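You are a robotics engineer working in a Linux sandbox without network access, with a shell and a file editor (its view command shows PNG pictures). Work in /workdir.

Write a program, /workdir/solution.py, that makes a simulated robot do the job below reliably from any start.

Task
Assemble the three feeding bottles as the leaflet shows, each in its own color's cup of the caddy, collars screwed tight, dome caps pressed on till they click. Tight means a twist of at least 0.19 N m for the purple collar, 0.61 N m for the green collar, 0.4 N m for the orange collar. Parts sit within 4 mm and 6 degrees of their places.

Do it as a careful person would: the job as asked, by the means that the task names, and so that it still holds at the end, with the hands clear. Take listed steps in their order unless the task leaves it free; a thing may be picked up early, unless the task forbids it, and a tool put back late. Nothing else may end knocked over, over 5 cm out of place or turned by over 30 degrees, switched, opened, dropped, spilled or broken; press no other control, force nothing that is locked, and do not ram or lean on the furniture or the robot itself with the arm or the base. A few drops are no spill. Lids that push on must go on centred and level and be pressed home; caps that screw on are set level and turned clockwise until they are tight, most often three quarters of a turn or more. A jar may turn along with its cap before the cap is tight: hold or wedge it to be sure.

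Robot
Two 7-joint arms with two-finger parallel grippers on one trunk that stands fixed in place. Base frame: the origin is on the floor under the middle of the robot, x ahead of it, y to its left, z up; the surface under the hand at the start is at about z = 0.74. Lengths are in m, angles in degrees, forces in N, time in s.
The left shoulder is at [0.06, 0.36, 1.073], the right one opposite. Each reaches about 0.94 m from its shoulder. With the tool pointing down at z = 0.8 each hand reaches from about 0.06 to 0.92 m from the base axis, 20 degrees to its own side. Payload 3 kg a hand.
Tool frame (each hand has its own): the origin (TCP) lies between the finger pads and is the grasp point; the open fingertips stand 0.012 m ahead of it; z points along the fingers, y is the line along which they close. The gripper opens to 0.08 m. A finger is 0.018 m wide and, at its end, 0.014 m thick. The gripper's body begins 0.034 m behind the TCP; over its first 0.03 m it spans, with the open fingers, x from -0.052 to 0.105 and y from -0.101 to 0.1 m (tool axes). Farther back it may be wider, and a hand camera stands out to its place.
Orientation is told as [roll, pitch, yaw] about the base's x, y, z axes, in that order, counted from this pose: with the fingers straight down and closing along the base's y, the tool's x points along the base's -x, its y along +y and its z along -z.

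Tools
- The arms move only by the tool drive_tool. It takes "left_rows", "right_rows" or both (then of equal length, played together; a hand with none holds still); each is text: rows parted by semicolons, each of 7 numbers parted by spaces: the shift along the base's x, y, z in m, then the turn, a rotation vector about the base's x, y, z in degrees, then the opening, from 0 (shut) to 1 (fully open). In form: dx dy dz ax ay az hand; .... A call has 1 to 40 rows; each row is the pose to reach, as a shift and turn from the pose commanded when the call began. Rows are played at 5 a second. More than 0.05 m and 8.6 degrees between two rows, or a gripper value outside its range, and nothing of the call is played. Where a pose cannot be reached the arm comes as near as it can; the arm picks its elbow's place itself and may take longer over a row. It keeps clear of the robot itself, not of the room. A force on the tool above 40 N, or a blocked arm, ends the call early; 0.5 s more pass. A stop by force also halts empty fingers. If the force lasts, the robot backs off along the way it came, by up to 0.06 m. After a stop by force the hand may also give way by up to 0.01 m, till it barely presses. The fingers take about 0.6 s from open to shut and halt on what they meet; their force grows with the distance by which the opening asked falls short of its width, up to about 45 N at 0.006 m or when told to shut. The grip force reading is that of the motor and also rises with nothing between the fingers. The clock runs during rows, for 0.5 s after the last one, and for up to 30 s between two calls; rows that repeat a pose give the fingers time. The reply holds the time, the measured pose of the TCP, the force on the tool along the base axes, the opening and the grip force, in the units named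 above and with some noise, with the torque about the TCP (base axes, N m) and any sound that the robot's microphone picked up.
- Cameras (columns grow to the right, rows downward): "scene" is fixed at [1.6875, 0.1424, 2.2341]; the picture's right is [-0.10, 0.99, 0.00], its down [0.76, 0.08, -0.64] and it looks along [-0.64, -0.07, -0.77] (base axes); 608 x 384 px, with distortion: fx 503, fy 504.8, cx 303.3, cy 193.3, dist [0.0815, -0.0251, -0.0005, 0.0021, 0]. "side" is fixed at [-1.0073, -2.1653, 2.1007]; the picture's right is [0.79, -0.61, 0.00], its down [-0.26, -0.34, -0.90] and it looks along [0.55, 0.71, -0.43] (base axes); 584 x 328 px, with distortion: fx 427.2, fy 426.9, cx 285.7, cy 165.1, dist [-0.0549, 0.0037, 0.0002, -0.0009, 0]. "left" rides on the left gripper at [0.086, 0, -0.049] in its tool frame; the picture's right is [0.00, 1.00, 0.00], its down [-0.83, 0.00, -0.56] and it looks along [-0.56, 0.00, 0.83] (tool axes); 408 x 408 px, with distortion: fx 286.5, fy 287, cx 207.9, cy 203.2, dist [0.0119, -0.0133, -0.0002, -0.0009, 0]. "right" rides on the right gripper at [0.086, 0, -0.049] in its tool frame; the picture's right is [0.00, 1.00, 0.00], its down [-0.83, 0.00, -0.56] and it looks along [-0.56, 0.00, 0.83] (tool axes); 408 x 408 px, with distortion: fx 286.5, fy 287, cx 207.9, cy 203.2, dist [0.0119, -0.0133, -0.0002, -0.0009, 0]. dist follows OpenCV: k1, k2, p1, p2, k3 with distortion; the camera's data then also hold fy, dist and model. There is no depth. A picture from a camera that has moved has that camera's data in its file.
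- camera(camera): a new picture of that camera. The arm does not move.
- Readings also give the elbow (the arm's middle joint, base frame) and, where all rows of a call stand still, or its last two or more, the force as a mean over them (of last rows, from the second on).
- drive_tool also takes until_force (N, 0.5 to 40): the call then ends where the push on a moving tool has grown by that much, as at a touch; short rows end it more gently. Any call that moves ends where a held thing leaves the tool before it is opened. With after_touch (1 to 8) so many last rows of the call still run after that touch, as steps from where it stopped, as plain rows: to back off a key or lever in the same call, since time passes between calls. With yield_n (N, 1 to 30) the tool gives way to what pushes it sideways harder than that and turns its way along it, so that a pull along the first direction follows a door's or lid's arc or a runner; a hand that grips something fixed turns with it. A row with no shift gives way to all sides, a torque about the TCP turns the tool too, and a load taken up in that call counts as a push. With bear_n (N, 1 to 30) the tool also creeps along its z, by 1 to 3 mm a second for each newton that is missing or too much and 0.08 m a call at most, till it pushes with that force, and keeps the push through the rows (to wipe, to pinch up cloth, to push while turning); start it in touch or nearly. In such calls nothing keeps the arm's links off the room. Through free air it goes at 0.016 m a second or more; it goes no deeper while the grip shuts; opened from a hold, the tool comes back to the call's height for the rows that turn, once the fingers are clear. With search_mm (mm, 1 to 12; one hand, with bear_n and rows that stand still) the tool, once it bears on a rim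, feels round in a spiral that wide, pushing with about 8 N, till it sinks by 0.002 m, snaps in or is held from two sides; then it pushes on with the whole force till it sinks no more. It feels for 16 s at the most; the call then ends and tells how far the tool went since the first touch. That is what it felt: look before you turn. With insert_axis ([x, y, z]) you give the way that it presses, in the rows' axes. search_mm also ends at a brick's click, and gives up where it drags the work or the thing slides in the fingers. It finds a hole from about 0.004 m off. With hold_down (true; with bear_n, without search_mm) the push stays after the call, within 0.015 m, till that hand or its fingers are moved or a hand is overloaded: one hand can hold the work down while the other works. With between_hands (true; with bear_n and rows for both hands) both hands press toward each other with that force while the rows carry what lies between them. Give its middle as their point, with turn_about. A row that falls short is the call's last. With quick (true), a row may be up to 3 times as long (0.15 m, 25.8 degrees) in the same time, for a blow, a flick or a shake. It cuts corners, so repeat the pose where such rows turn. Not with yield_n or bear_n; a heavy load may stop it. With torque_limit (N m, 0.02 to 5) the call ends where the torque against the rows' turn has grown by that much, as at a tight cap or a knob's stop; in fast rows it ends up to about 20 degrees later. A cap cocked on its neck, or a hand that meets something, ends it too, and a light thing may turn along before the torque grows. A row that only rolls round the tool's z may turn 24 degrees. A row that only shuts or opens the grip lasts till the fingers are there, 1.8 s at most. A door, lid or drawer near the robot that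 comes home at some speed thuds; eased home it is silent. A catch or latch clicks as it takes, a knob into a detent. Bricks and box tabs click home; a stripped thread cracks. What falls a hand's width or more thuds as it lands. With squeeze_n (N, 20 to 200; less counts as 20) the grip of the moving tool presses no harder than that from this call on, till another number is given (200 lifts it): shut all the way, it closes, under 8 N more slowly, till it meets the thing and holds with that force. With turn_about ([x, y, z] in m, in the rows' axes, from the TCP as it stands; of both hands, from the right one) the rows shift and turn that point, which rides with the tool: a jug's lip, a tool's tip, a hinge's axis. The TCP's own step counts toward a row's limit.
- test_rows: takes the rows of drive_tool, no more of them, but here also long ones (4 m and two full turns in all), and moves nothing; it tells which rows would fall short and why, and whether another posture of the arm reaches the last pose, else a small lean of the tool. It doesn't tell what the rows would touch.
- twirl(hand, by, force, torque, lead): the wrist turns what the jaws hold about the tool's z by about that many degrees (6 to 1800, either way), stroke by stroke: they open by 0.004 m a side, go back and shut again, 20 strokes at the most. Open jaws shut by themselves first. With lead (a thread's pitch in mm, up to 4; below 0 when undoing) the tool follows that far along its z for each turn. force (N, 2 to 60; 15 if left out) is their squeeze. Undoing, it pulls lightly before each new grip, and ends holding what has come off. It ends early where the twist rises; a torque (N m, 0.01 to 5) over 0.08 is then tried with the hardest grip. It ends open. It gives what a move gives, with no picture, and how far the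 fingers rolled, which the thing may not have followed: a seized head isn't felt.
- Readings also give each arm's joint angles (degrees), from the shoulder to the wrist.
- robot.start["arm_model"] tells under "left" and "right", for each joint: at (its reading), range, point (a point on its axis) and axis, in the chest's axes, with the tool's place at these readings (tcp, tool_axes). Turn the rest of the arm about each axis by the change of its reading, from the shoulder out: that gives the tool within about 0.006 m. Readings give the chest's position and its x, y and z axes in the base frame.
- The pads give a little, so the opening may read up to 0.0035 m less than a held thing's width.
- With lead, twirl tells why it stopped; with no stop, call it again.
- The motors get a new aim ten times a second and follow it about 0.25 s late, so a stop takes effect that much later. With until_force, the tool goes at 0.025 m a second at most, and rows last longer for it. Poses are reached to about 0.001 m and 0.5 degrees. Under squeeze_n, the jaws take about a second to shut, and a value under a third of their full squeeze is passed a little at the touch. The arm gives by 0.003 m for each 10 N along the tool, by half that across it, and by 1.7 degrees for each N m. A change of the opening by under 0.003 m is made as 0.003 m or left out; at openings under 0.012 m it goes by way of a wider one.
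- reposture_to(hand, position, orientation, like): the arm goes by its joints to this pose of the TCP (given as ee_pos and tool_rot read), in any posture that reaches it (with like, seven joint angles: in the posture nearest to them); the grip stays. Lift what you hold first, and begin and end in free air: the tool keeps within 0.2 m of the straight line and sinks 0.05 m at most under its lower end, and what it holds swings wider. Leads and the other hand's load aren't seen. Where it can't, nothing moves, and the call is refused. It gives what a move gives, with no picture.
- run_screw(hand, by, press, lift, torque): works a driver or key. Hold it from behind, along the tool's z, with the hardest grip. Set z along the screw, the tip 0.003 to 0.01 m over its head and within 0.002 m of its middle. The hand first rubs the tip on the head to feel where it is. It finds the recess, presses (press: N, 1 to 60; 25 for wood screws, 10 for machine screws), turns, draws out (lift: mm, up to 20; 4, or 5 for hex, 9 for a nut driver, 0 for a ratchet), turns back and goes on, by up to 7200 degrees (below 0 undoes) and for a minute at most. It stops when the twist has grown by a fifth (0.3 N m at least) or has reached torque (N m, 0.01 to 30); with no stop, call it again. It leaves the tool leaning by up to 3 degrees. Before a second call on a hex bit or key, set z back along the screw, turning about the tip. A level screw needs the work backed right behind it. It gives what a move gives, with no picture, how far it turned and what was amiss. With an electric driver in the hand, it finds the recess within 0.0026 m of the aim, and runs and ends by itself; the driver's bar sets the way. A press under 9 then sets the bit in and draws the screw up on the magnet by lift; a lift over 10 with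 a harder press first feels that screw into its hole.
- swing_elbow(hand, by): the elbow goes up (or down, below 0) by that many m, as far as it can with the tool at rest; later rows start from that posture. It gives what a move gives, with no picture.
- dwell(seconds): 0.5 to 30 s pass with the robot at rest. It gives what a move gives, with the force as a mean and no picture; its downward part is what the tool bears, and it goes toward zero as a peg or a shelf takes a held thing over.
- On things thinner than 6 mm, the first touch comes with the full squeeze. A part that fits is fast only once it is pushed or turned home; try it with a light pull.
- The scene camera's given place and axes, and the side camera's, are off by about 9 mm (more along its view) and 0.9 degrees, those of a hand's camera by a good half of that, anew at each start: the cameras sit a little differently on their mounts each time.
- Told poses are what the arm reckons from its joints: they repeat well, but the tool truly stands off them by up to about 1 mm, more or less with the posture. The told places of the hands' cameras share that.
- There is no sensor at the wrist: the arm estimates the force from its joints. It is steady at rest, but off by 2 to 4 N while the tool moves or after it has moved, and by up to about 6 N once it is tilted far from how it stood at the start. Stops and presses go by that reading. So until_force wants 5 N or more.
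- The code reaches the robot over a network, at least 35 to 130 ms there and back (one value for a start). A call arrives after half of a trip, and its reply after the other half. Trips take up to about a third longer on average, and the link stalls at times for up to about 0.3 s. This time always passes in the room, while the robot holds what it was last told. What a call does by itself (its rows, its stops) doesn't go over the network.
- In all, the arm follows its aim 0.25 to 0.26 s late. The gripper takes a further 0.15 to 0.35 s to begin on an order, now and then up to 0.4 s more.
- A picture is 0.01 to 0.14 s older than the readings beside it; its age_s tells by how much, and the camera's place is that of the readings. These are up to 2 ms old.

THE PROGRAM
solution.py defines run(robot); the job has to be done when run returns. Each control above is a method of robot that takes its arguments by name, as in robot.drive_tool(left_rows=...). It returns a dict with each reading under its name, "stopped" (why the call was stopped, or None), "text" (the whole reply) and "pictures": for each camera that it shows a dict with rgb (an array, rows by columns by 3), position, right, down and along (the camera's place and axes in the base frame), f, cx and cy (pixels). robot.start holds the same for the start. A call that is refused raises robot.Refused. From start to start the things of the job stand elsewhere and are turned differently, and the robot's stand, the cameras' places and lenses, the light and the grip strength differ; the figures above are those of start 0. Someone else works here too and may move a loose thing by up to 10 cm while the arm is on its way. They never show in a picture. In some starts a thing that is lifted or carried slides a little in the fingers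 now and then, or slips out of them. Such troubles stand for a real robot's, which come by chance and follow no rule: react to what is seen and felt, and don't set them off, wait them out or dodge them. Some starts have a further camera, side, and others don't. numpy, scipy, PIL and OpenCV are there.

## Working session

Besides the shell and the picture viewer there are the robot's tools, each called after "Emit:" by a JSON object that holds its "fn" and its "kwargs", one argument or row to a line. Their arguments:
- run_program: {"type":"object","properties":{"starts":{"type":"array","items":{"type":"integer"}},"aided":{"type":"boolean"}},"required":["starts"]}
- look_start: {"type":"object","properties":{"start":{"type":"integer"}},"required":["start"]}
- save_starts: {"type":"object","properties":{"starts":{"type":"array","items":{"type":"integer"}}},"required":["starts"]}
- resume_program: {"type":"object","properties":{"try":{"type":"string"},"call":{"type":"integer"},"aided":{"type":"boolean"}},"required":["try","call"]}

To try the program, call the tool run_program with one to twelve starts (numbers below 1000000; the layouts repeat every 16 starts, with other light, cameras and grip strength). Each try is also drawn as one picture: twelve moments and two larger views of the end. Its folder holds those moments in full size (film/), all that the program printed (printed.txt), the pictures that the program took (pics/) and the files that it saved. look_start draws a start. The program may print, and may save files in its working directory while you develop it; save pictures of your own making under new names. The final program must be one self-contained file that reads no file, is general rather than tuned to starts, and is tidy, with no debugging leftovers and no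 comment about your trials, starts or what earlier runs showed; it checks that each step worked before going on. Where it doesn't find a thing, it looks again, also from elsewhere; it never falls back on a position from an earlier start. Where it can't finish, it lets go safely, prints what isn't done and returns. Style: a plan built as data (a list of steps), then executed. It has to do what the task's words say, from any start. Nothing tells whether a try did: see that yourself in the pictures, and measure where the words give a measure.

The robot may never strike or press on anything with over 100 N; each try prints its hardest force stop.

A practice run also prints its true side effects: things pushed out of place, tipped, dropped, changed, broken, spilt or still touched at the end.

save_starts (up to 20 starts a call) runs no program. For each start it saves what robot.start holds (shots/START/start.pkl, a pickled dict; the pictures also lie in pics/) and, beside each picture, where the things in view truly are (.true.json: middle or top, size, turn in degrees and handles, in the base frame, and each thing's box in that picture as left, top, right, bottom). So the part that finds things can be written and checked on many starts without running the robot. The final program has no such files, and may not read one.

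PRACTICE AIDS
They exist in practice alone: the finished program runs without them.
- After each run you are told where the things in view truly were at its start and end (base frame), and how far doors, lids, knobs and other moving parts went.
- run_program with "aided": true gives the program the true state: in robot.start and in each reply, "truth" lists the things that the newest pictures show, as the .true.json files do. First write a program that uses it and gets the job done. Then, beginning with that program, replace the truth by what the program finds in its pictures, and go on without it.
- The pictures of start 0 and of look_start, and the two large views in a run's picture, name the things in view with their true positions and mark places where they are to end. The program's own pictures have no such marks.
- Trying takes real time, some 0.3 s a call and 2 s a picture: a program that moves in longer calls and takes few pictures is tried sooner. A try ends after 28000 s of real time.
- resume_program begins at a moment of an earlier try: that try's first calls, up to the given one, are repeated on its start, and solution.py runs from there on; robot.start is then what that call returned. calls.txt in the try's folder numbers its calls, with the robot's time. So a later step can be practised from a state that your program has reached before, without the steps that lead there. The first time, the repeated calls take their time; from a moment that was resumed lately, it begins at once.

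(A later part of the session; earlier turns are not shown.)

View /workdir/v/a.png

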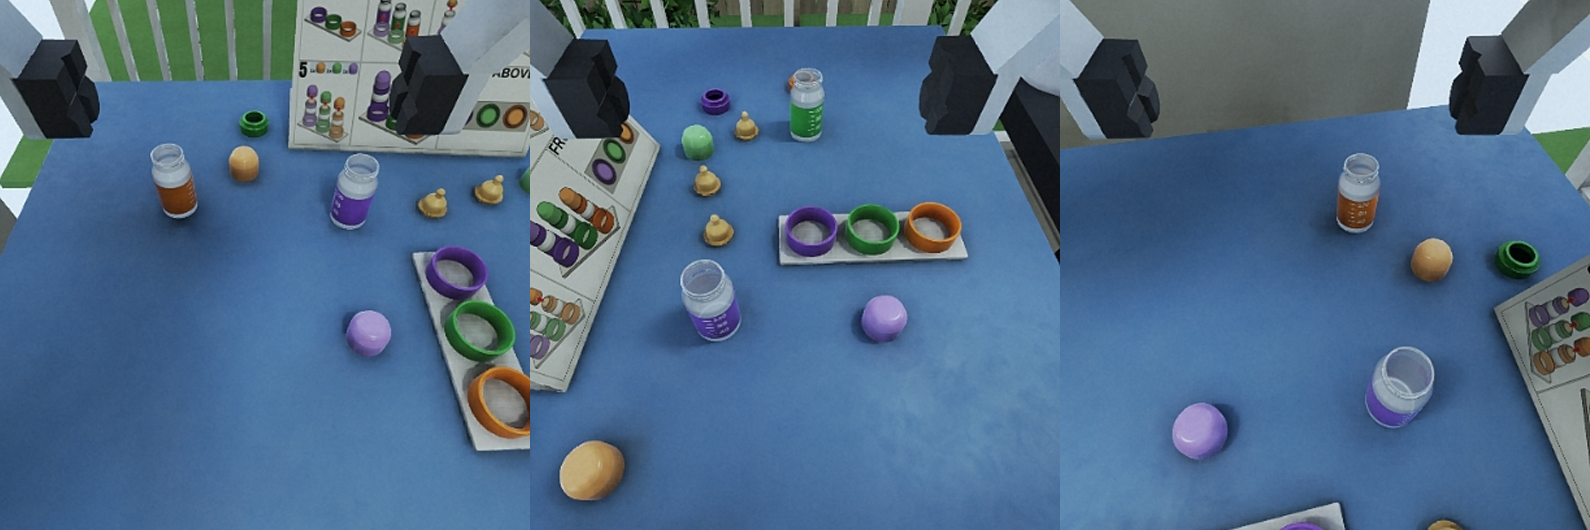

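```bash
cd /workdir/dev; wc -l src/*.py; cat src/00_head.py src/10_motion.py src/20_shapes.py
```

```text
   27 src/00_head.py
  210 src/10_motion.py
  188 src/20_shapes.py
  211 src/30_view.py
  188 src/40_find.py
  105 src/50_space.py
  806 src/60_job.py
   59 src/70_plan.py
 1794 total
"""Assemble three feeding bottles in their caddy.

The hand cameras find the parts by fitting their outlines to the pictures. The plan then
puts on bottles, nipples, collars and dome caps in the order of the leaflet. A collar is
run down in the cup, and tightened in the air while the other hand holds the bottle.

Lengths are in m, angles in degrees. A pose is (x, y, z, yaw, pitch) in the base frame;
at pitch 0 the fingers point down, and a negative pitch swings them toward the heading.
"""
import itertools
import math
from dataclasses import dataclass, field

import cv2
import numpy as np
from scipy.ndimage import map_coordinates
from scipy.optimize import least_squares, linear_sum_assignment
from scipy.spatial.transform import Rotation

TABLE = 0.74
UP = np.array([0.0, 0.0, 1.0])
COLOURS = ('purple', 'green', 'orange')


class Setback(Exception):
    """A step did not go as it should have."""


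# ---------------------------------------------------------------------------- the arms

DOWN = np.diag([-1.0, 1.0, -1.0])
JAW_SPAN = 0.08
WRIST_BACK, WRIST_ASIDE, WRIST_REACH = 0.207, 0.088, 0.712
TWIST_RANGE = (-195.0, 105.0)


def tool_axes(yaw, pitch=0.0):
    return Rotation.from_euler('yz', [pitch, yaw], degrees=True).as_matrix() @ DOWN


def heading(angle):
    return np.array([math.cos(math.radians(angle)), math.sin(math.radians(angle)), 0.0])


def bearing(vector):
    return math.degrees(math.atan2(vector[1], vector[0]))


def nearest_turn(angle, to):
    return angle + 360.0 * round((to - angle) / 360.0)


def pose_at(xy, z, yaw, pitch=0.0):
    return np.array([xy[0], xy[1], z, yaw, pitch], float)


def raised(pose, by):
    return pose + np.array([0.0, 0.0, by, 0.0, 0.0])


class Arm:
    """The readings of one arm, the pose it was last sent to, and what it can reach."""

    def __init__(self, side, start):
        self.side = side
        self.sign = 1 if side == 'left' else -1
        self.shoulder = np.add(start['chest position'], start['arm_model'][side]['point'][0])
        self.load = []
        self.mount = np.zeros(6)
        self.read(start, 0.0)
        self.read(start, self.azimuth(self.pos) + self.sign * self.joints[6])
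        self.opening = min(1.0, self.width / JAW_SPAN)
        self.aim, self.aim_axes = self.pose.copy(), self.axes

    def read(self, reply, yaw_near):
        self.pos, angles, self.force, self.torque, self.joints, self.elbow = (
            np.array(reply[f'{self.side}_{key}'], float) for key in
            ('ee_pos', 'tool_rot', 'contact_force', 'ft_torque', 'joint angles', 'elbow'))
        self.width = float(reply[f'{self.side}_gripper_width'])
        self.axes = Rotation.from_euler('xyz', angles, degrees=True).as_matrix() @ DOWN
        yaw = nearest_turn(bearing(self.axes[:, 1]) - 90.0, yaw_near)
        pitch = math.degrees(math.atan2(-self.axes[:, 2] @ heading(yaw), -self.axes[2, 2]))
        self.pose = np.array([*self.pos, yaw, pitch])

    def rebase(self):
        """Count the next rows from where the tool is; true while it presses on nothing."""
        self.aim = np.array([*self.pos, *self.aim[3:]])
        if Rotation.from_matrix(self.axes @ self.aim_axes.T).magnitude() > math.radians(0.7):
            self.aim, self.aim_axes = self.pose.copy(), self.axes

    def azimuth(self, point):
        return bearing(point[:2] - self.shoulder[:2])

    def yaws(self, point):
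        """The least and the greatest yaw that the wrist allows over a point."""
        return sorted(self.azimuth(point) + self.sign * twist for twist in TWIST_RANGE)

    def wrist(self, pose):
        along = tool_axes(*pose[3:])[:, 2]
        flange = pose[:3] - WRIST_BACK * along
        aside = self.shoulder - flange
        aside -= (aside @ along) * along
        return flange + WRIST_ASIDE * aside / np.linalg.norm(aside)

    def slack(self, pose):
        """How much farther the arm could stretch."""
        return WRIST_REACH - np.linalg.norm(self.wrist(pose) - self.shoulder)

    def reaches(self, pose):
        """Within the arm's length and the wrist's turn, which a sideways lean uses up in part."""
        low, high = self.yaws(pose)
        margin = 1.3 * abs(pose[4] * math.sin(math.radians(pose[3] - self.azimuth(pose))))
        return 0.0 <= self.slack(pose) < 0.505 and low + margin - 5.0 < pose[3] < high - margin + 5.0

    def drawn_in(self, pose):
        """The pose, drawn level toward the shoulder as far as the arm's length demands."""
        pose = pose.copy()
        while self.slack(pose) < 0.0:
            pose[:3] -= 0.002 * heading(self.azimuth(pose))
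        return pose

    def line(self, goal, step, turn):
        """Poses from the last aim to the goal, at most step and turn apart."""
        way = goal - self.aim
        count = max(1, math.ceil(np.linalg.norm(way[:3]) / step),
                    math.ceil(np.linalg.norm(way[3:]) / turn))
        return [self.aim + way * (k + 1) / count for k in range(count)]

    def rows(self, poses):
        rows = []
        for pose in poses:
            turn = Rotation.from_matrix(tool_axes(*pose[3:]) @ self.aim_axes.T)
            numbers = (*(pose[:3] - self.aim[:3]), *turn.as_rotvec(degrees=True), self.opening)
            rows.append(' '.join(f'{number:.5f}' for number in numbers))
        return ';'.join(rows)


class Mover:
    """Turns poses into calls of drive_tool and keeps both arms' readings up to date."""

    def __init__(self, robot):
        self.robot = robot
        self.arms = [Arm(side, robot.start) for side in ('left', 'right')]
        self.heard = ''

    def other(self, arm):
        return self.arms[1 - self.arms.index(arm)]

    def play(self, paths, **options):
        """Play each arm's poses together. Tells why they ended early, or None."""
        length = max(len(path) for path in paths.values())
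        paths = {arm: path + path[-1:] * (length - len(path)) for arm, path in paths.items()}
        self.heard, first = '', 0
        while first < length:
            last = first + 1
            while last < min(length, first + 40) and all(
                    abs(path[last][3] - arm.aim[3]) < 170.0 for arm, path in paths.items()):
                last += 1
            rows = {f'{arm.side}_rows': arm.rows(path[first:last]) for arm, path in paths.items()}
            reply = self.robot.drive_tool(**rows, **options)
            self.heard += ' '.join(
                line for line in reply['text'].splitlines() if line.startswith('heard'))
            stop = reply['stopped'] or ('out of reach' if 'out of reach' in reply['text'] else None)
            for arm in self.arms:
                goal = paths[arm][last - 1] if arm in paths else arm.aim
                arm.read(reply, (arm.aim[3] + goal[3]) / 2)
                if arm in paths and stop:
                    arm.rebase()
                elif arm in paths:
                    arm.aim, arm.aim_axes = goal, tool_axes(*goal[3:])
            if stop:
                return stop
            first = last
        return None

    def push(self, arm, goal, step=0.004, turn=8.0, hold=0, **options):
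        """Go on from the last aim, which lies beyond the tool while it presses."""
        return self.play({arm: arm.line(goal, step, turn) + [goal] * hold}, **options)

    def move_all(self, goals, step=0.045, turn=8.0, hold=0):
        """Move through free air."""
        for arm in goals:
            arm.rebase()
        stop = self.play({arm: arm.line(goal, step, turn) + [goal] * hold
                          for arm, goal in goals.items()})
        if stop:
            raise Setback(stop)

    def move(self, arm, goal, **options):
        self.move_all({arm: goal}, **options)

    def cross(self, arm, goal):
        """Move through free air high up, bending the way inward where it is out of reach."""
        arm.rebase()
        step = 0.03 if max(abs(goal[4]), abs(arm.aim[4])) > 5.0 else 0.042
        stop = self.play({arm: [arm.drawn_in(pose) for pose in arm.line(goal, step, 7.0)] + [goal]})
        if stop:
            raise Setback(stop)

    def settle(self, arm, goal):
        """Move through free air, and take out what error is left."""
        for _ in range(3):
            self.move(arm, goal, step=0.02, hold=3)
            if np.linalg.norm(arm.pos - goal[:3]) < 0.0005:
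                break

    def spin(self, arm, yaw, hold=1):
        """Turn the upright tool about its own axis, which may go faster than other turns."""
        stop = self.push(arm, pose_at(arm.aim, arm.aim[2], yaw), turn=20.0, hold=hold)
        if stop:
            raise Setback(stop)

    def raise_elbow(self, arm):
        """Bring an elbow that has drifted aside back up, with the tool at rest."""
        aside = (arm.elbow - arm.shoulder) @ heading(arm.azimuth(arm.wrist(arm.pose)) + 90.0)
        if abs(aside) > 0.06:
            arm.read(self.robot.swing_elbow(hand=arm.side, by=0.3), arm.pose[3])
            arm.rebase()

    def reposture(self, arm, joints):
        """Take up the given posture where the upright tool stands, unless it is near already."""
        if np.max(np.abs(arm.joints - joints)) > 25.0:
            reply = self.robot.reposture_to(hand=arm.side, position=arm.aim[:3].tolist(),
                                            orientation=[0.0, 0.0, float(arm.aim[3])],
                                            like=joints.tolist())
            arm.read(reply, arm.pose[3])
            arm.rebase()

    def jaws(self, arm, width, **options):
        arm.opening = min(1.0, width / JAW_SPAN)
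        self.play({arm: [arm.aim] * 4}, **options)

    def release(self, arm, width):
        """Open a little first, since fingers that spring wide open jolt what they held."""
        self.jaws(arm, arm.width + 0.004)
        self.jaws(arm, width)


# --------------------------------------------------------------------------- the parts

@dataclass(frozen=True)
class Kind:
    """A round part. Heights count from its base; the profile is (radius, height) pairs."""
    profile: tuple
    sleeve: tuple = None      # the heights between which a clear part is coloured
    grip: float = 0.0         # where the fingers take it
    seat: float = 0.0         # its base above the table, once assembled
    give: float = 0.0         # the share of its width that it loses in a grip
    leans: tuple = ()         # how it may lie after a fall

    @property
    def height(self):
        return self.profile[-1][1]

    @property
    def radius(self):
        return max(radius for radius, _ in self.profile)

    @property
    def middle(self):
        """The height of the middle of what is coloured."""
        return sum(self.sleeve) / 2 if self.sleeve else self.height / 2

    def width_at(self, height):
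        """The width that fingers meet at this height."""
        radii, heights = np.array(self.profile).T
        return 2 * np.max(np.interp(height + np.linspace(-0.011, 0.011, 12), heights, radii))


BODY, SLEEVE = ((0.028, 0.0), (0.028, 0.079), (0.0215, 0.090)), (0.0125, 0.0675)
KINDS = {
    'cup': Kind(((0.035, 0.0), (0.035, 0.0263)), grip=0.020, seat=0.009),
    'bottle': Kind((*BODY, (0.0215, 0.106)), SLEEVE, grip=0.102, seat=0.009, leans=(90,)),
    'nipple': Kind(((0.0162, 0.0), (0.0162, 0.006), (0.0216, 0.0061), (0.0216, 0.0086),
                    (0.0151, 0.0087), (0.0154, 0.018), (0.0133, 0.024), (0.007, 0.029),
                    (0.0053, 0.033), (0.0057, 0.042), (0.0025, 0.0453)),
                   grip=0.0225, seat=0.109, give=0.15, leans=(115,)),
    'collar': Kind(((0.0268, 0.0), (0.027, 0.0164), (0.0212, 0.0165), (0.0212, 0.0238)),
                   grip=0.020, seat=0.1037, leans=(90, 128, 180)),
    'dome': Kind(((0.025, 0.0), (0.025, 0.0257), (0.0205, 0.036), (0.0175, 0.0395), (0.012, 0.041)),
                 grip=0.025, seat=0.1207, give=0.05, leans=(90, 133, 180)),
    'assembly': Kind((*BODY, (0.0215, 0.0946), (0.027, 0.0947), (0.027, 0.111), (0.0212, 0.1111),
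                      (0.0212, 0.1185), (0.007, 0.129), (0.0057, 0.1453)),
                     SLEEVE, grip=0.1155, seat=0.009, leans=(90,)),
}
CUP_PITCH = 0.085
PARTS = ('bottle', 'nipple', 'collar', 'dome')


@dataclass(eq=False)
class Thing:
    kind: str
    colour: str
    base: np.ndarray
    axis: np.ndarray = field(default_factory=lambda: UP)
    score: float = 0.0        # how well its outline last fitted, from 0 to 1
    pinch: np.ndarray = None  # the line along which fingers squeeze it

    def __str__(self):
        return 'nipple' if self.kind == 'nipple' else f'{self.colour} {self.kind}'

    @property
    def sort(self):
        return self.kind, self.colour

    @property
    def shape(self):
        return KINDS[self.kind]

    @property
    def middle(self):
        return self.at(self.shape.middle)

    @property
    def lean(self):
        return math.degrees(math.acos(np.clip(self.axis[2], -1.0, 1.0)))

    @property
    def fallen(self):
        return self.lean > 12.0

    @property
    def bounds(self):
        """The z of its lowest and of its highest point."""
        radii, heights = np.array(self.shape.profile).T
        middles = self.base[2] + heights * self.axis[2]
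        spread = radii * np.linalg.norm(self.axis[:2])
        return np.min(middles - spread), np.max(middles + spread)

    def at(self, height):
        return self.base + height * self.axis

    def copy(self):
        return Thing(self.kind, self.colour, self.base, self.axis, self.score, self.pinch)

    def take_place_of(self, other):
        self.base, self.axis, self.score = other.base, other.axis, other.score

    def split(self, points):
        """Each point's distance from the axis, and its height along it."""
        height = (points - self.base) @ self.axis
        return np.linalg.norm(points - self.base - height[..., None] * self.axis, axis=-1), height

    def contains(self, points, margin=0.0):
        out, height = self.split(points)
        radii, heights = np.array(self.shape.profile).T
        return ((out < np.interp(height, heights, radii) + margin)
                & (height > -margin) & (height < heights[-1] + margin))

    def distance(self, points):
        """How far each point is from the thing, taken as a pile of discs."""
        out, height = (value[..., None] for value in self.split(points))
        radii, heights = np.array(self.shape.profile).T
        beside = out - np.maximum(radii[:-1], radii[1:])
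        beyond = np.maximum(heights[:-1] - height, height - heights[1:])
        outside = np.hypot(np.maximum(beside, 0.0), np.maximum(beyond, 0.0))
        return np.min(outside + np.minimum(np.maximum(beside, beyond), 0.0), axis=-1)

    def outline(self, eye):
        """Points where the colour ends as seen from eye, with tangents and outward ways."""
        shape, axis = self.shape, self.axis
        profile = np.array([(shape.radius, z) for z in shape.sleeve] if shape.sleeve
                           else shape.profile)
        out, height = self.split(eye)
        near = eye - self.at(height) + 1e-9 * np.cross(axis, [0.3, 0.5, 0.8])
        near /= np.linalg.norm(near)
        across = np.cross(axis, near)
        runs = np.diff(profile, axis=0)
        lengths = np.linalg.norm(runs, axis=1)
        faces = np.vstack([[0, -1], runs[:, ::-1] * [1, -1] / lengths[:, None], [0, 1]])
        angles = np.linspace(-np.pi, np.pi, 72, endpoint=False)
        ring = np.outer(np.cos(angles), near) + np.outer(np.sin(angles), across)
        found = []
        for k, (r, z) in enumerate(profile):
            below, above = (face[0] * (out * np.cos(angles) - r) + face[1] * (height - z) > 0
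                            for face in faces[k:k + 2])
            keep, way = below != above, faces[k] + faces[k + 1]
            if shape.sleeve:
                keep, way = (below, (0, 1)) if k else (above, (0, -1))
            spokes = ring[keep][::max(1, round(0.02 / r))]
            found.append((self.at(z) + r * spokes, np.cross(axis, spokes),
                          way[0] * spokes + way[1] * axis))
        for (r, z), run, length, face in zip(profile, runs, lengths, faces[1:]):
            lift = r * face[0] - face[1] * (height - z)
            if abs(lift) >= abs(out * face[0]):
                continue
            cos, count = lift / (out * face[0]), max(1, round(length / 0.0025))
            for sin in math.sqrt(1 - cos * cos) * np.array([1, -1]):
                spoke = cos * near + sin * across
                way = run[0] * spoke + run[1] * axis
                found.append((self.at(z) + r * spoke + np.outer(np.arange(0.5, count) / count, way),
                              np.tile(way / length, (count, 1)),
                              np.tile(face[0] * spoke + face[1] * axis, (count, 1))))
        points, tangents, ways = (np.vstack(column) for column in zip(*found))
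        if not shape.sleeve:
            rays = unit(points - eye)
            beside = points + 0.0015 * unit(ways - np.sum(ways * rays, 1)[:, None] * rays)
            along = beside[:, None] + np.linspace(-0.04, 0.04, 41)[:, None] * rays[:, None]
            keep = ~self.contains(along).any(axis=1)
            points, tangents, ways = points[keep], tangents[keep], ways[keep]
        if self.pinch is not None:
            squash = np.eye(3) - shape.give * np.outer(self.pinch, self.pinch)
            points, tangents = self.base + (points - self.base) @ squash, tangents @ squash
        return points, tangents, ways


def seated(kind, colour, point):
    """A part as it sits in the end over this point."""
    return Thing(kind, 'orange' if kind == 'nipple' else colour,
                 np.array([*point[:2], TABLE + KINDS[kind].seat]))


def resting(kind, colour, point, fallen):
    """The part with its middle over a point of the table: standing, or in every way it may lie."""
    for lean in (0, *KINDS[kind].leans) if fallen else (0,):
        for way in range(0, 360, 30) if lean % 180 else (0,):
            thing = Thing(kind, colour, np.zeros(3), tool_axes(way, lean) @ -UP)
            floor = TABLE + (thing.shape.seat if kind == 'cup' else 0.0)
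            thing.base = np.array([*(point - thing.middle)[:2], floor - thing.bounds[0]])
            yield thing


def unit(vectors):
    return vectors / np.maximum(np.linalg.norm(vectors, axis=-1, keepdims=True), 1e-12)
```

```bash
cd /workdir/dev; cat src/30_view.py src/40_find.py
```

```text
# ------------------------------------------------------------------------ the pictures

HUES = {'purple': (272.0, 42.0), 'green': (132.0, 52.0), 'orange': (30.0, 38.0)}
TABLE_HUE, TABLE_RGB = (213.0, 16.0), np.array([0.30, 0.42, 0.57], np.float32)


def ramp(values, low, high):
    return np.clip((values - low) / (high - low), 0.0, 1.0)


def hue_match(hsv, hue, spread):
    return ramp(np.abs((hsv[..., 0] - hue + 180.0) % 360.0 - 180.0), spread + 6.0, spread - 6.0)


def sample(image, pixels):
    return map_coordinates(image, [pixels[..., 1], pixels[..., 0]], order=1, mode='nearest')


class View:
    """A picture of a hand camera, with maps of how much each pixel has of each colour."""

    def __init__(self, picture, arm):
        self.arm, self.tool = arm, (arm.pos, arm.axes, arm.width)
        self.told_eye = np.array(picture['position'], float)
        self.told_axes = np.array([picture[key] for key in ('right', 'down', 'along')], float)
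        self.focal = np.array([picture['f'], picture.get('fy', picture['f'])], float)
        self.centre = np.array([picture['cx'], picture['cy']], float)
        self.lens = np.array(picture.get('dist', np.zeros(5)), float)
        rgb = cv2.GaussianBlur(np.asarray(picture['rgb'], np.float32) / 255, (0, 0), 0.7)
        self.size = np.array(rgb.shape[1::-1])
        hsv = cv2.cvtColor(rgb, cv2.COLOR_RGB2HSV)
        blue = (hue_match(hsv, *TABLE_HUE) > 0.5) & (hsv[..., 1] > 0.25) & (hsv[..., 2] > 0.15)
        if blue.mean() > 0.1:
            gains = TABLE_RGB / np.median(rgb[blue], axis=0)
            rgb = rgb * np.sqrt(gains / gains.mean())
            hsv = cv2.cvtColor(rgb, cv2.COLOR_RGB2HSV)
        self.rgb, self.saturation = rgb, hsv[..., 1]
        vivid = ramp(hsv[..., 1], 0.10, 0.32) * ramp(hsv[..., 1] * hsv[..., 2], 0.015, 0.05)
        self.tint = {colour: vivid * hue_match(hsv, *HUES[colour]) for colour in COLOURS}
        self.tint['orange'] *= ramp(hsv[..., 1], 0.10, 0.45)
        self.table = vivid * hue_match(hsv, *TABLE_HUE)
        self.remount()

    def remount(self):
        """Apply what is known of how the camera really sits on its hand."""
        self.eye, self.axes = self.mounted(self.arm.mount)
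        self.fingers = self.finger_mask()

    def mounted(self, mount):
        return (self.told_eye + mount[:3] @ self.told_axes,
                Rotation.from_rotvec(mount[3:]).as_matrix() @ self.told_axes)

    def finger_mask(self):
        pos, axes, width = self.tool
        mask = np.zeros(self.size[::-1], np.uint8)
        for side in (-1, 1):
            corners = [(x, side * (width / 2 + y), z) for x in (-0.011, 0.011)
                       for y, z in ((-0.001, 0.013), (0.016, 0.013), (-0.001, -0.007),
                                    (0.010, -0.034), (0.032, -0.034))]
            pixels = self.project(pos + np.array(corners) @ axes.T)
            cv2.fillConvexPoly(mask, cv2.convexHull(pixels.astype(np.int32)), 1)
        return mask

    def project(self, points):
        local = (points - self.eye) @ self.axes.T
        flat = np.clip(local[..., :2] / np.maximum(local[..., 2:], 1e-4), -1.2, 1.2)
        x, y = flat[..., 0], flat[..., 1]
        k1, k2, p1, p2, k3 = self.lens
        r2 = x * x + y * y
        scale = 1 + r2 * (k1 + r2 * (k2 + r2 * k3))
        bent = np.stack([x * scale + 2 * p1 * x * y + p2 * (r2 + 2 * x * x),
                         y * scale + 2 * p2 * x * y + p1 * (r2 + 2 * y * y)], axis=-1)
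        return bent * self.focal + self.centre

    def on_level(self, pixel, z):
        """The point at height z that a pixel shows."""
        flat = cv2.undistortPoints(((pixel - self.centre) / self.focal).reshape(1, 1, 2),
                                   np.eye(3), self.lens)
        ray = np.append(flat.ravel(), 1.0) @ self.axes
        return self.eye + ray * (z - self.eye[2]) / min(ray[2], -0.05)

    def shows(self, pixels, border=4):
        inside = np.all((pixels >= border) & (pixels < self.size - border), axis=-1)
        return inside & (sample(self.fingers, pixels) == 0)

    def cover(self, things):
        """A mask of the pixels that the things take up."""
        mask = np.zeros(self.size[::-1], np.uint8)
        for thing in things:
            pixels = self.project(thing.outline(self.eye)[0]).astype(np.int32)
            cv2.fillConvexPoly(mask, cv2.convexHull(pixels), 1)
        return cv2.dilate(mask, np.ones((5, 5), np.uint8))

    def edges(self, thing, others=()):
        """The open part of a thing's outline: points, their pixels, outward pixel normals."""
        points, tangents, ways = thing.outline(self.eye)
        pixels = self.project(points)
        keep = self.shows(pixels)
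        reach = np.linalg.norm(points - self.eye, axis=1)[:, None]
        rays = (points - self.eye) / reach
        silhouette = (ways @ thing.axis < 0.5)[:, None] if thing.shape.sleeve else True
        for other in others:
            way = other.at(other.shape.height / 2) - self.eye
            if other is not thing and np.linalg.norm(np.cross(way, unit(thing.middle - self.eye))) < 0.13:
                depths = (rays @ way)[:, None] + np.linspace(-0.06, 0.06, 31)
                hits = other.contains(self.eye + depths[..., None] * rays[:, None], 0.001)
                blends = silhouette if other.colour == thing.colour and not other.shape.sleeve else False
                keep &= ~(hits & (blends | (depths < reach - 0.003))).any(axis=1)
        points, tangents, ways, pixels = points[keep], tangents[keep], ways[keep], pixels[keep]
        normals = unit(self.project(points + 1e-4 * tangents) - pixels)[:, ::-1] * [1, -1]
        outward = np.sum((self.project(points + 1e-4 * ways) - pixels) * normals, axis=1)
        return points, pixels, normals * np.where(outward < 0, -1.0, 1.0)[:, None]

    def step(self, colour, pixels, normals):
        """How much more of the colour lies just inside the pixels than just outside."""
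        tint = self.tint[colour]
        return sample(tint, pixels - 2.2 * normals) - sample(tint, pixels + 2.2 * normals)

    def offsets(self, colour, pixels, normals):
        """How far out along each normal the sharpest change lies, and how much that counts."""
        places = np.arange(-4.0, 4.01, 0.5)
        line = pixels[:, None] + places[:, None] * normals[:, None]
        shades = np.sqrt(np.stack([sample(self.rgb[..., k], line) for k in range(3)], axis=-1))
        change = shades[:, 2:] - shades[:, :-2]
        change = np.linalg.norm(change - 0.7 * change.mean(axis=-1, keepdims=True), axis=-1)
        peak, rows = change[:, 1:-1].argmax(axis=1) + 1, np.arange(len(pixels))
        before, top, after = (change[rows, peak + k] for k in (-1, 0, 1))
        shift = np.clip((before - after) / np.minimum(2 * (before - 2 * top + after), -1e-9), -1, 1)
        offsets = places[peak + 1] + 0.5 * shift
        steps = self.step(colour, pixels + offsets[:, None] * normals, normals)
        return offsets, ramp(steps, 0.1, 0.5) * (top >= np.maximum(before, after))


@dataclass
class Freedom:
    """A way in which a fit may move a thing: along a direction, or round it at a pivot."""
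    direction: np.ndarray
    span: float
    pivot: np.ndarray = None

    def speed(self, points):
        if self.pivot is None:
            return np.broadcast_to(self.direction, points.shape)
        return np.cross(self.direction, points - self.pivot) * math.radians(1.0)

    def apply(self, thing, amount):
        if self.pivot is None:
            thing.base = thing.base + amount * self.direction
        else:
            turn = Rotation.from_rotvec(amount * self.direction, degrees=True).as_matrix()
            thing.base, thing.axis = self.pivot + turn @ (thing.base - self.pivot), turn @ thing.axis


def sliding(span):
    return [Freedom(direction, span) for direction in np.eye(3)[:2]]


def shifting(thing, span):
    """The ways in which a thing on the table may be elsewhere than it is thought to be."""
    return sliding(span) + [Freedom(UP, 15.0, thing.middle)] * (10.0 < thing.lean < 170.0)


def fit(things, views, freedoms, others=(), rounds=3, riders=()):
    """Move things as one body till their outlines match the views. Returns the match."""
    def traces():
        found = []
        for thing, view in itertools.product(things, views):
            points, pixels, normals = view.edges(thing, others)
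            if len(points) >= 8:
                speeds = np.stack([view.project(points + 1e-3 * way.span * way.speed(points))
                                   for way in freedoms], axis=-1)
                found.append((thing.colour, view, pixels, normals,
                              1e3 * (speeds - pixels[..., None])))
        return found

    def shift(shares):
        for thing, (way, share) in itertools.product({*things, *riders}, zip(freedoms, shares)):
            way.apply(thing, share * way.span)

    found = traces()
    if found:
        reach = np.max([np.linalg.norm(speeds, axis=1).mean(axis=0) for *_, speeds in found], 0)
        most = int(6000 ** (1 / len(freedoms)) // 2)
        counts = np.minimum(np.ceil(reach / 2.0), most).astype(int)
        grid = np.stack(np.meshgrid(*(np.arange(-n, n + 1) / max(n, 1) for n in counts)), -1)
        grid = grid.reshape(-1, len(freedoms))
        match = sum(view.step(colour, pixels[::2] + np.einsum('nik,gk->gni', speeds[::2], grid),
                              normals[::2]).sum(axis=1)
                    for colour, view, pixels, normals, speeds in found)
        shift(grid[np.argmax(match * (1 - 0.03 * np.sum(grid ** 2, axis=1)))])
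        found = traces()
    for _ in range(rounds):
        if not found:
            break
        slopes = np.vstack([np.einsum('ni,nik->nk', normals, speeds)
                            for *_, normals, speeds in found])
        offsets, trust = np.hstack([view.offsets(colour, pixels, normals)
                                    for colour, view, pixels, normals, _ in found])
        shares = np.zeros(len(freedoms))
        for _ in range(4):
            weighted = slopes.T * trust / (1 + (offsets - slopes @ shares) ** 2)
            shares = np.linalg.solve(weighted @ slopes + 4 * np.eye(len(shares)), weighted @ offsets)
        shift(shares)
        found = traces()
    steps = [view.step(colour, pixels, normals) for colour, view, pixels, normals, _ in found]
    score = float(np.sum(np.hstack(steps + [[]]))) / max(sum(map(len, steps)), 25)
    for thing in things:
        thing.score = score
    return score


# ------------------------------------------------------------------ finding the things

AREA = np.array([[0.20, -0.80], [1.12, 0.80]])
GOOD_FIT, FAIR_FIT = 0.45, 0.3
PALE_BELOW = {'purple': 0.46, 'green': 0.46, 'orange': 0.65}


def spots(view, colour, known=()):
    """The middles of the patches of a colour that are about the size of a part."""
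    mask = (view.tint[colour] > 0.5).astype(np.uint8)
    mask[view.cover(thing for thing in known if thing.colour == colour) > 0] = 0
    mask = cv2.morphologyEx(mask, cv2.MORPH_OPEN, np.ones((2, 2), np.uint8))
    _, _, stats, middles = cv2.connectedComponentsWithStats(mask)
    for area, pixel in zip(stats[1:, cv2.CC_STAT_AREA], middles[1:]):
        point = view.on_level(pixel, TABLE + 0.02)
        size = math.sqrt(area) * ((point - view.eye) @ view.axes[2]) / view.focal[0]
        if 0.018 < size < 0.10 and np.all((point[:2] > AREA[0]) & (point[:2] < AREA[1])):
            yield pixel


def on_table(view, thing):
    """The share of a thing's outline that has the table beside it."""
    _, pixels, normals = view.edges(thing)
    return float(np.mean(sample(view.table, pixels + 4.0 * normals))) if len(pixels) else 0.0


def right_shade(view, thing):
    """Near 1 if a collar looks deep in colour, or a dome or nipple pale; else less."""
    _, pixels, _ = view.edges(thing)
    inner = (pixels + view.project(thing.middle)) / 2
    inner = inner[sample(view.tint[thing.colour], inner) > 0.4]
    if thing.kind not in ('nipple', 'collar', 'dome') or thing.fallen or len(inner) == 0:
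        return 1.0
    excess = np.median(sample(view.saturation, inner)) - PALE_BELOW[thing.colour]
    return float(1.0 - 0.4 * ramp(-excess if thing.kind == 'collar' else excess, -0.02, 0.06))


def guesses_at(view, pixel, kind, colour, fallen):
    """Things that would show the middle of their colour at this pixel."""
    for thing in resting(kind, colour, np.zeros(3), fallen):
        middle = view.on_level(pixel, thing.middle[2])
        if thing.shape.sleeve and not thing.fallen:
            middle += 0.02 * heading(bearing(middle - view.eye))
        thing.base = thing.base + middle - thing.middle
        yield thing


def sightings(thing, views, span, others=()):
    """The thing as each view that shows enough of it places it, with that view."""
    found = []
    for view in views:
        if len(view.edges(thing, others)[0]) >= 0.5 * max(len(thing.outline(view.eye)[0]), 50):
            seen = thing.copy()
            fit([seen], [view], shifting(seen, span), others, rounds=2)
            seen.score *= right_shade(view, seen)
            found.append((seen, view))
    return found


def apart(one, other):
    return np.linalg.norm((one.middle - other.middle)[:2])


def confirm(thing, views, span, others=()):
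    """Place and score a thing by all the views that show it."""
    seen = [copy for copy, _ in sightings(thing, views, span, others)]
    scores = sorted((copy.score for copy in seen), reverse=True)[:max(2, math.ceil(0.7 * len(seen)))]
    thing.score = (sum(scores) + 0.15) / (len(scores) + 0.5)
    if seen:
        weights = np.array([max(copy.score, 0.01) ** 4 for copy in seen])
        middle = np.average([copy.middle for copy in seen], axis=0, weights=weights)
        thing.base = thing.base + middle - thing.middle
    return thing


def candidates(views, wanted, fallen=False, known=()):
    """Things of the wanted sorts that are not among the known, the best supported first."""
    guesses = []
    for view, (kind, colour) in itertools.product(views, sorted(set(wanted))):
        for pixel in spots(view, colour, known):
            options = list(guesses_at(view, pixel, kind, colour, fallen))
            for option in options:
                fit([option], [view], sliding(0.014), known, rounds=1)
                option.score *= right_shade(view, option)
            guess = max(options, key=lambda option: option.score)
            if guess.score > (FAIR_FIT if fallen else GOOD_FIT) and (
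                    kind == 'cup' or on_table(view, guess) > 0.2):
                guesses.append(guess)
    found = []
    for guess in sorted(guesses, key=lambda thing: -thing.score):
        if not any(thing.sort == guess.sort and apart(thing, guess) < 0.02
                   and thing.axis @ guess.axis > 0.9 for thing in found):
            found.append(confirm(guess, views, 0.02, known))
    return sorted(found, key=lambda thing: -thing.score)


def how_it_lies(thing, views, others):
    """The thing in the attitude that explains the views best."""
    options = list(resting(thing.kind, thing.colour, thing.middle, fallen=True))
    for span, keep in ((0.02, 4), (0.006, 1)):
        for option in options:
            fit([option], views, shifting(option, span), others, rounds=2)
        options = sorted(options, key=lambda option: -option.score)[:keep]
    best = options[0]
    propped = best.copy()
    for span, turn in ((0.008, 16.0), (0.003, 5.0)):
        fit([propped], views, [Freedom(way, span) for way in np.eye(3)]
            + [Freedom(way, turn, propped.middle) for way in crosswise(propped.axis)], others)
    if propped.score > best.score + 0.08:
        best = propped
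    if best.shape.sleeve and best.lean > 45.0:
        def bare_table(heights):
            pixels = [view.project(best.base + np.outer(heights, best.axis)) for view in views]
            return np.sum(np.max([sample(view.table, seen) * view.shows(seen)
                                  for view, seen in zip(views, pixels)], axis=0))

        neck = np.linspace(0.086, 0.102, 5)
        if bare_table(neck) > bare_table(2 * best.shape.middle - neck):
            best.base, best.axis = best.at(2 * best.shape.middle), -best.axis
    return best


def crosswise(axis):
    first = unit(np.cross(axis, UP) + [1e-6, 0.0, 0.0])
    return first, np.cross(axis, first)


def pick_cups(found):
    """The three cups in a row that the candidates support best, or None."""
    cups = [[thing for thing in found if thing.sort == ('cup', colour)] for colour in COLOURS]
    rows = [row for row in itertools.product(*cups)
            if abs(apart(row[0], row[2]) - 2 * CUP_PITCH) < 0.02
            and np.linalg.norm(row[0].base + row[2].base - 2 * row[1].base) < 0.03]
    return list(max(rows, key=lambda row: sum(cup.score for cup in row))) if rows else None


def line_up(cups):
    """Put the cups exactly in a row, at their true distance."""
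    middle = np.mean([cup.base for cup in cups], axis=0)
    along = unit(cups[2].base - cups[0].base)
    for k, cup in enumerate(cups):
        cup.base = middle + (k - 1) * CUP_PITCH * along


def pick_parts(found, wanted, taken, least):
    """The best candidates for the wanted sorts, one to a place."""
    wanted, picked = list(wanted), []
    for thing in found:
        if (thing.sort in wanted and thing.score > least
                and all(apart(thing, other) > 0.035 for other in [*picked, *taken])):
            wanted.remove(thing.sort)
            picked.append(thing)
    return picked, wanted


def calibrate(arms, views, things):
    """Find how each camera sits on its hand, so that all views agree on the things' places."""
    for span in (0.018, 0.005):
        rays = [(k, view, unit(view.axes @ (seen.middle - view.eye)))
                for k, thing in enumerate(things)
                for seen, view in sightings(thing, views, span, things[:k] + things[k + 1:])
                if seen.score > 0.55]
        middles = np.array([thing.middle for thing in things])

        def unpack(values):
            shifts = np.pad(values[6 * len(arms):].reshape(-1, 2), ((0, 0), (0, 1)))
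            return dict(zip(arms, values[:6 * len(arms)].reshape(-1, 6))), shifts

        def misses(values):
            mounts, shifts = unpack(values)
            frames = {view: view.mounted(mounts[view.arm]) for view in views}
            errors = [values[:6 * len(arms)] / 0.012, shifts.ravel() / 0.05]
            for k, view, ray in rays:
                local = frames[view][1] @ (middles[k] + shifts[k] - frames[view][0])
                errors.append((local - ray * (local @ ray))[:2] / (0.002 * local[2]))
            return np.hstack(errors)

        first = np.hstack([arm.mount for arm in arms] + [np.zeros(2 * len(things))])
        mounts, shifts = unpack(least_squares(misses, first, loss='soft_l1', x_scale=0.01,
                                              max_nfev=25).x)
        for arm in arms:
            arm.mount = mounts[arm]
        for thing, shift in zip(things, shifts):
            thing.base = thing.base + shift
        for view in views:
            view.remount()
```

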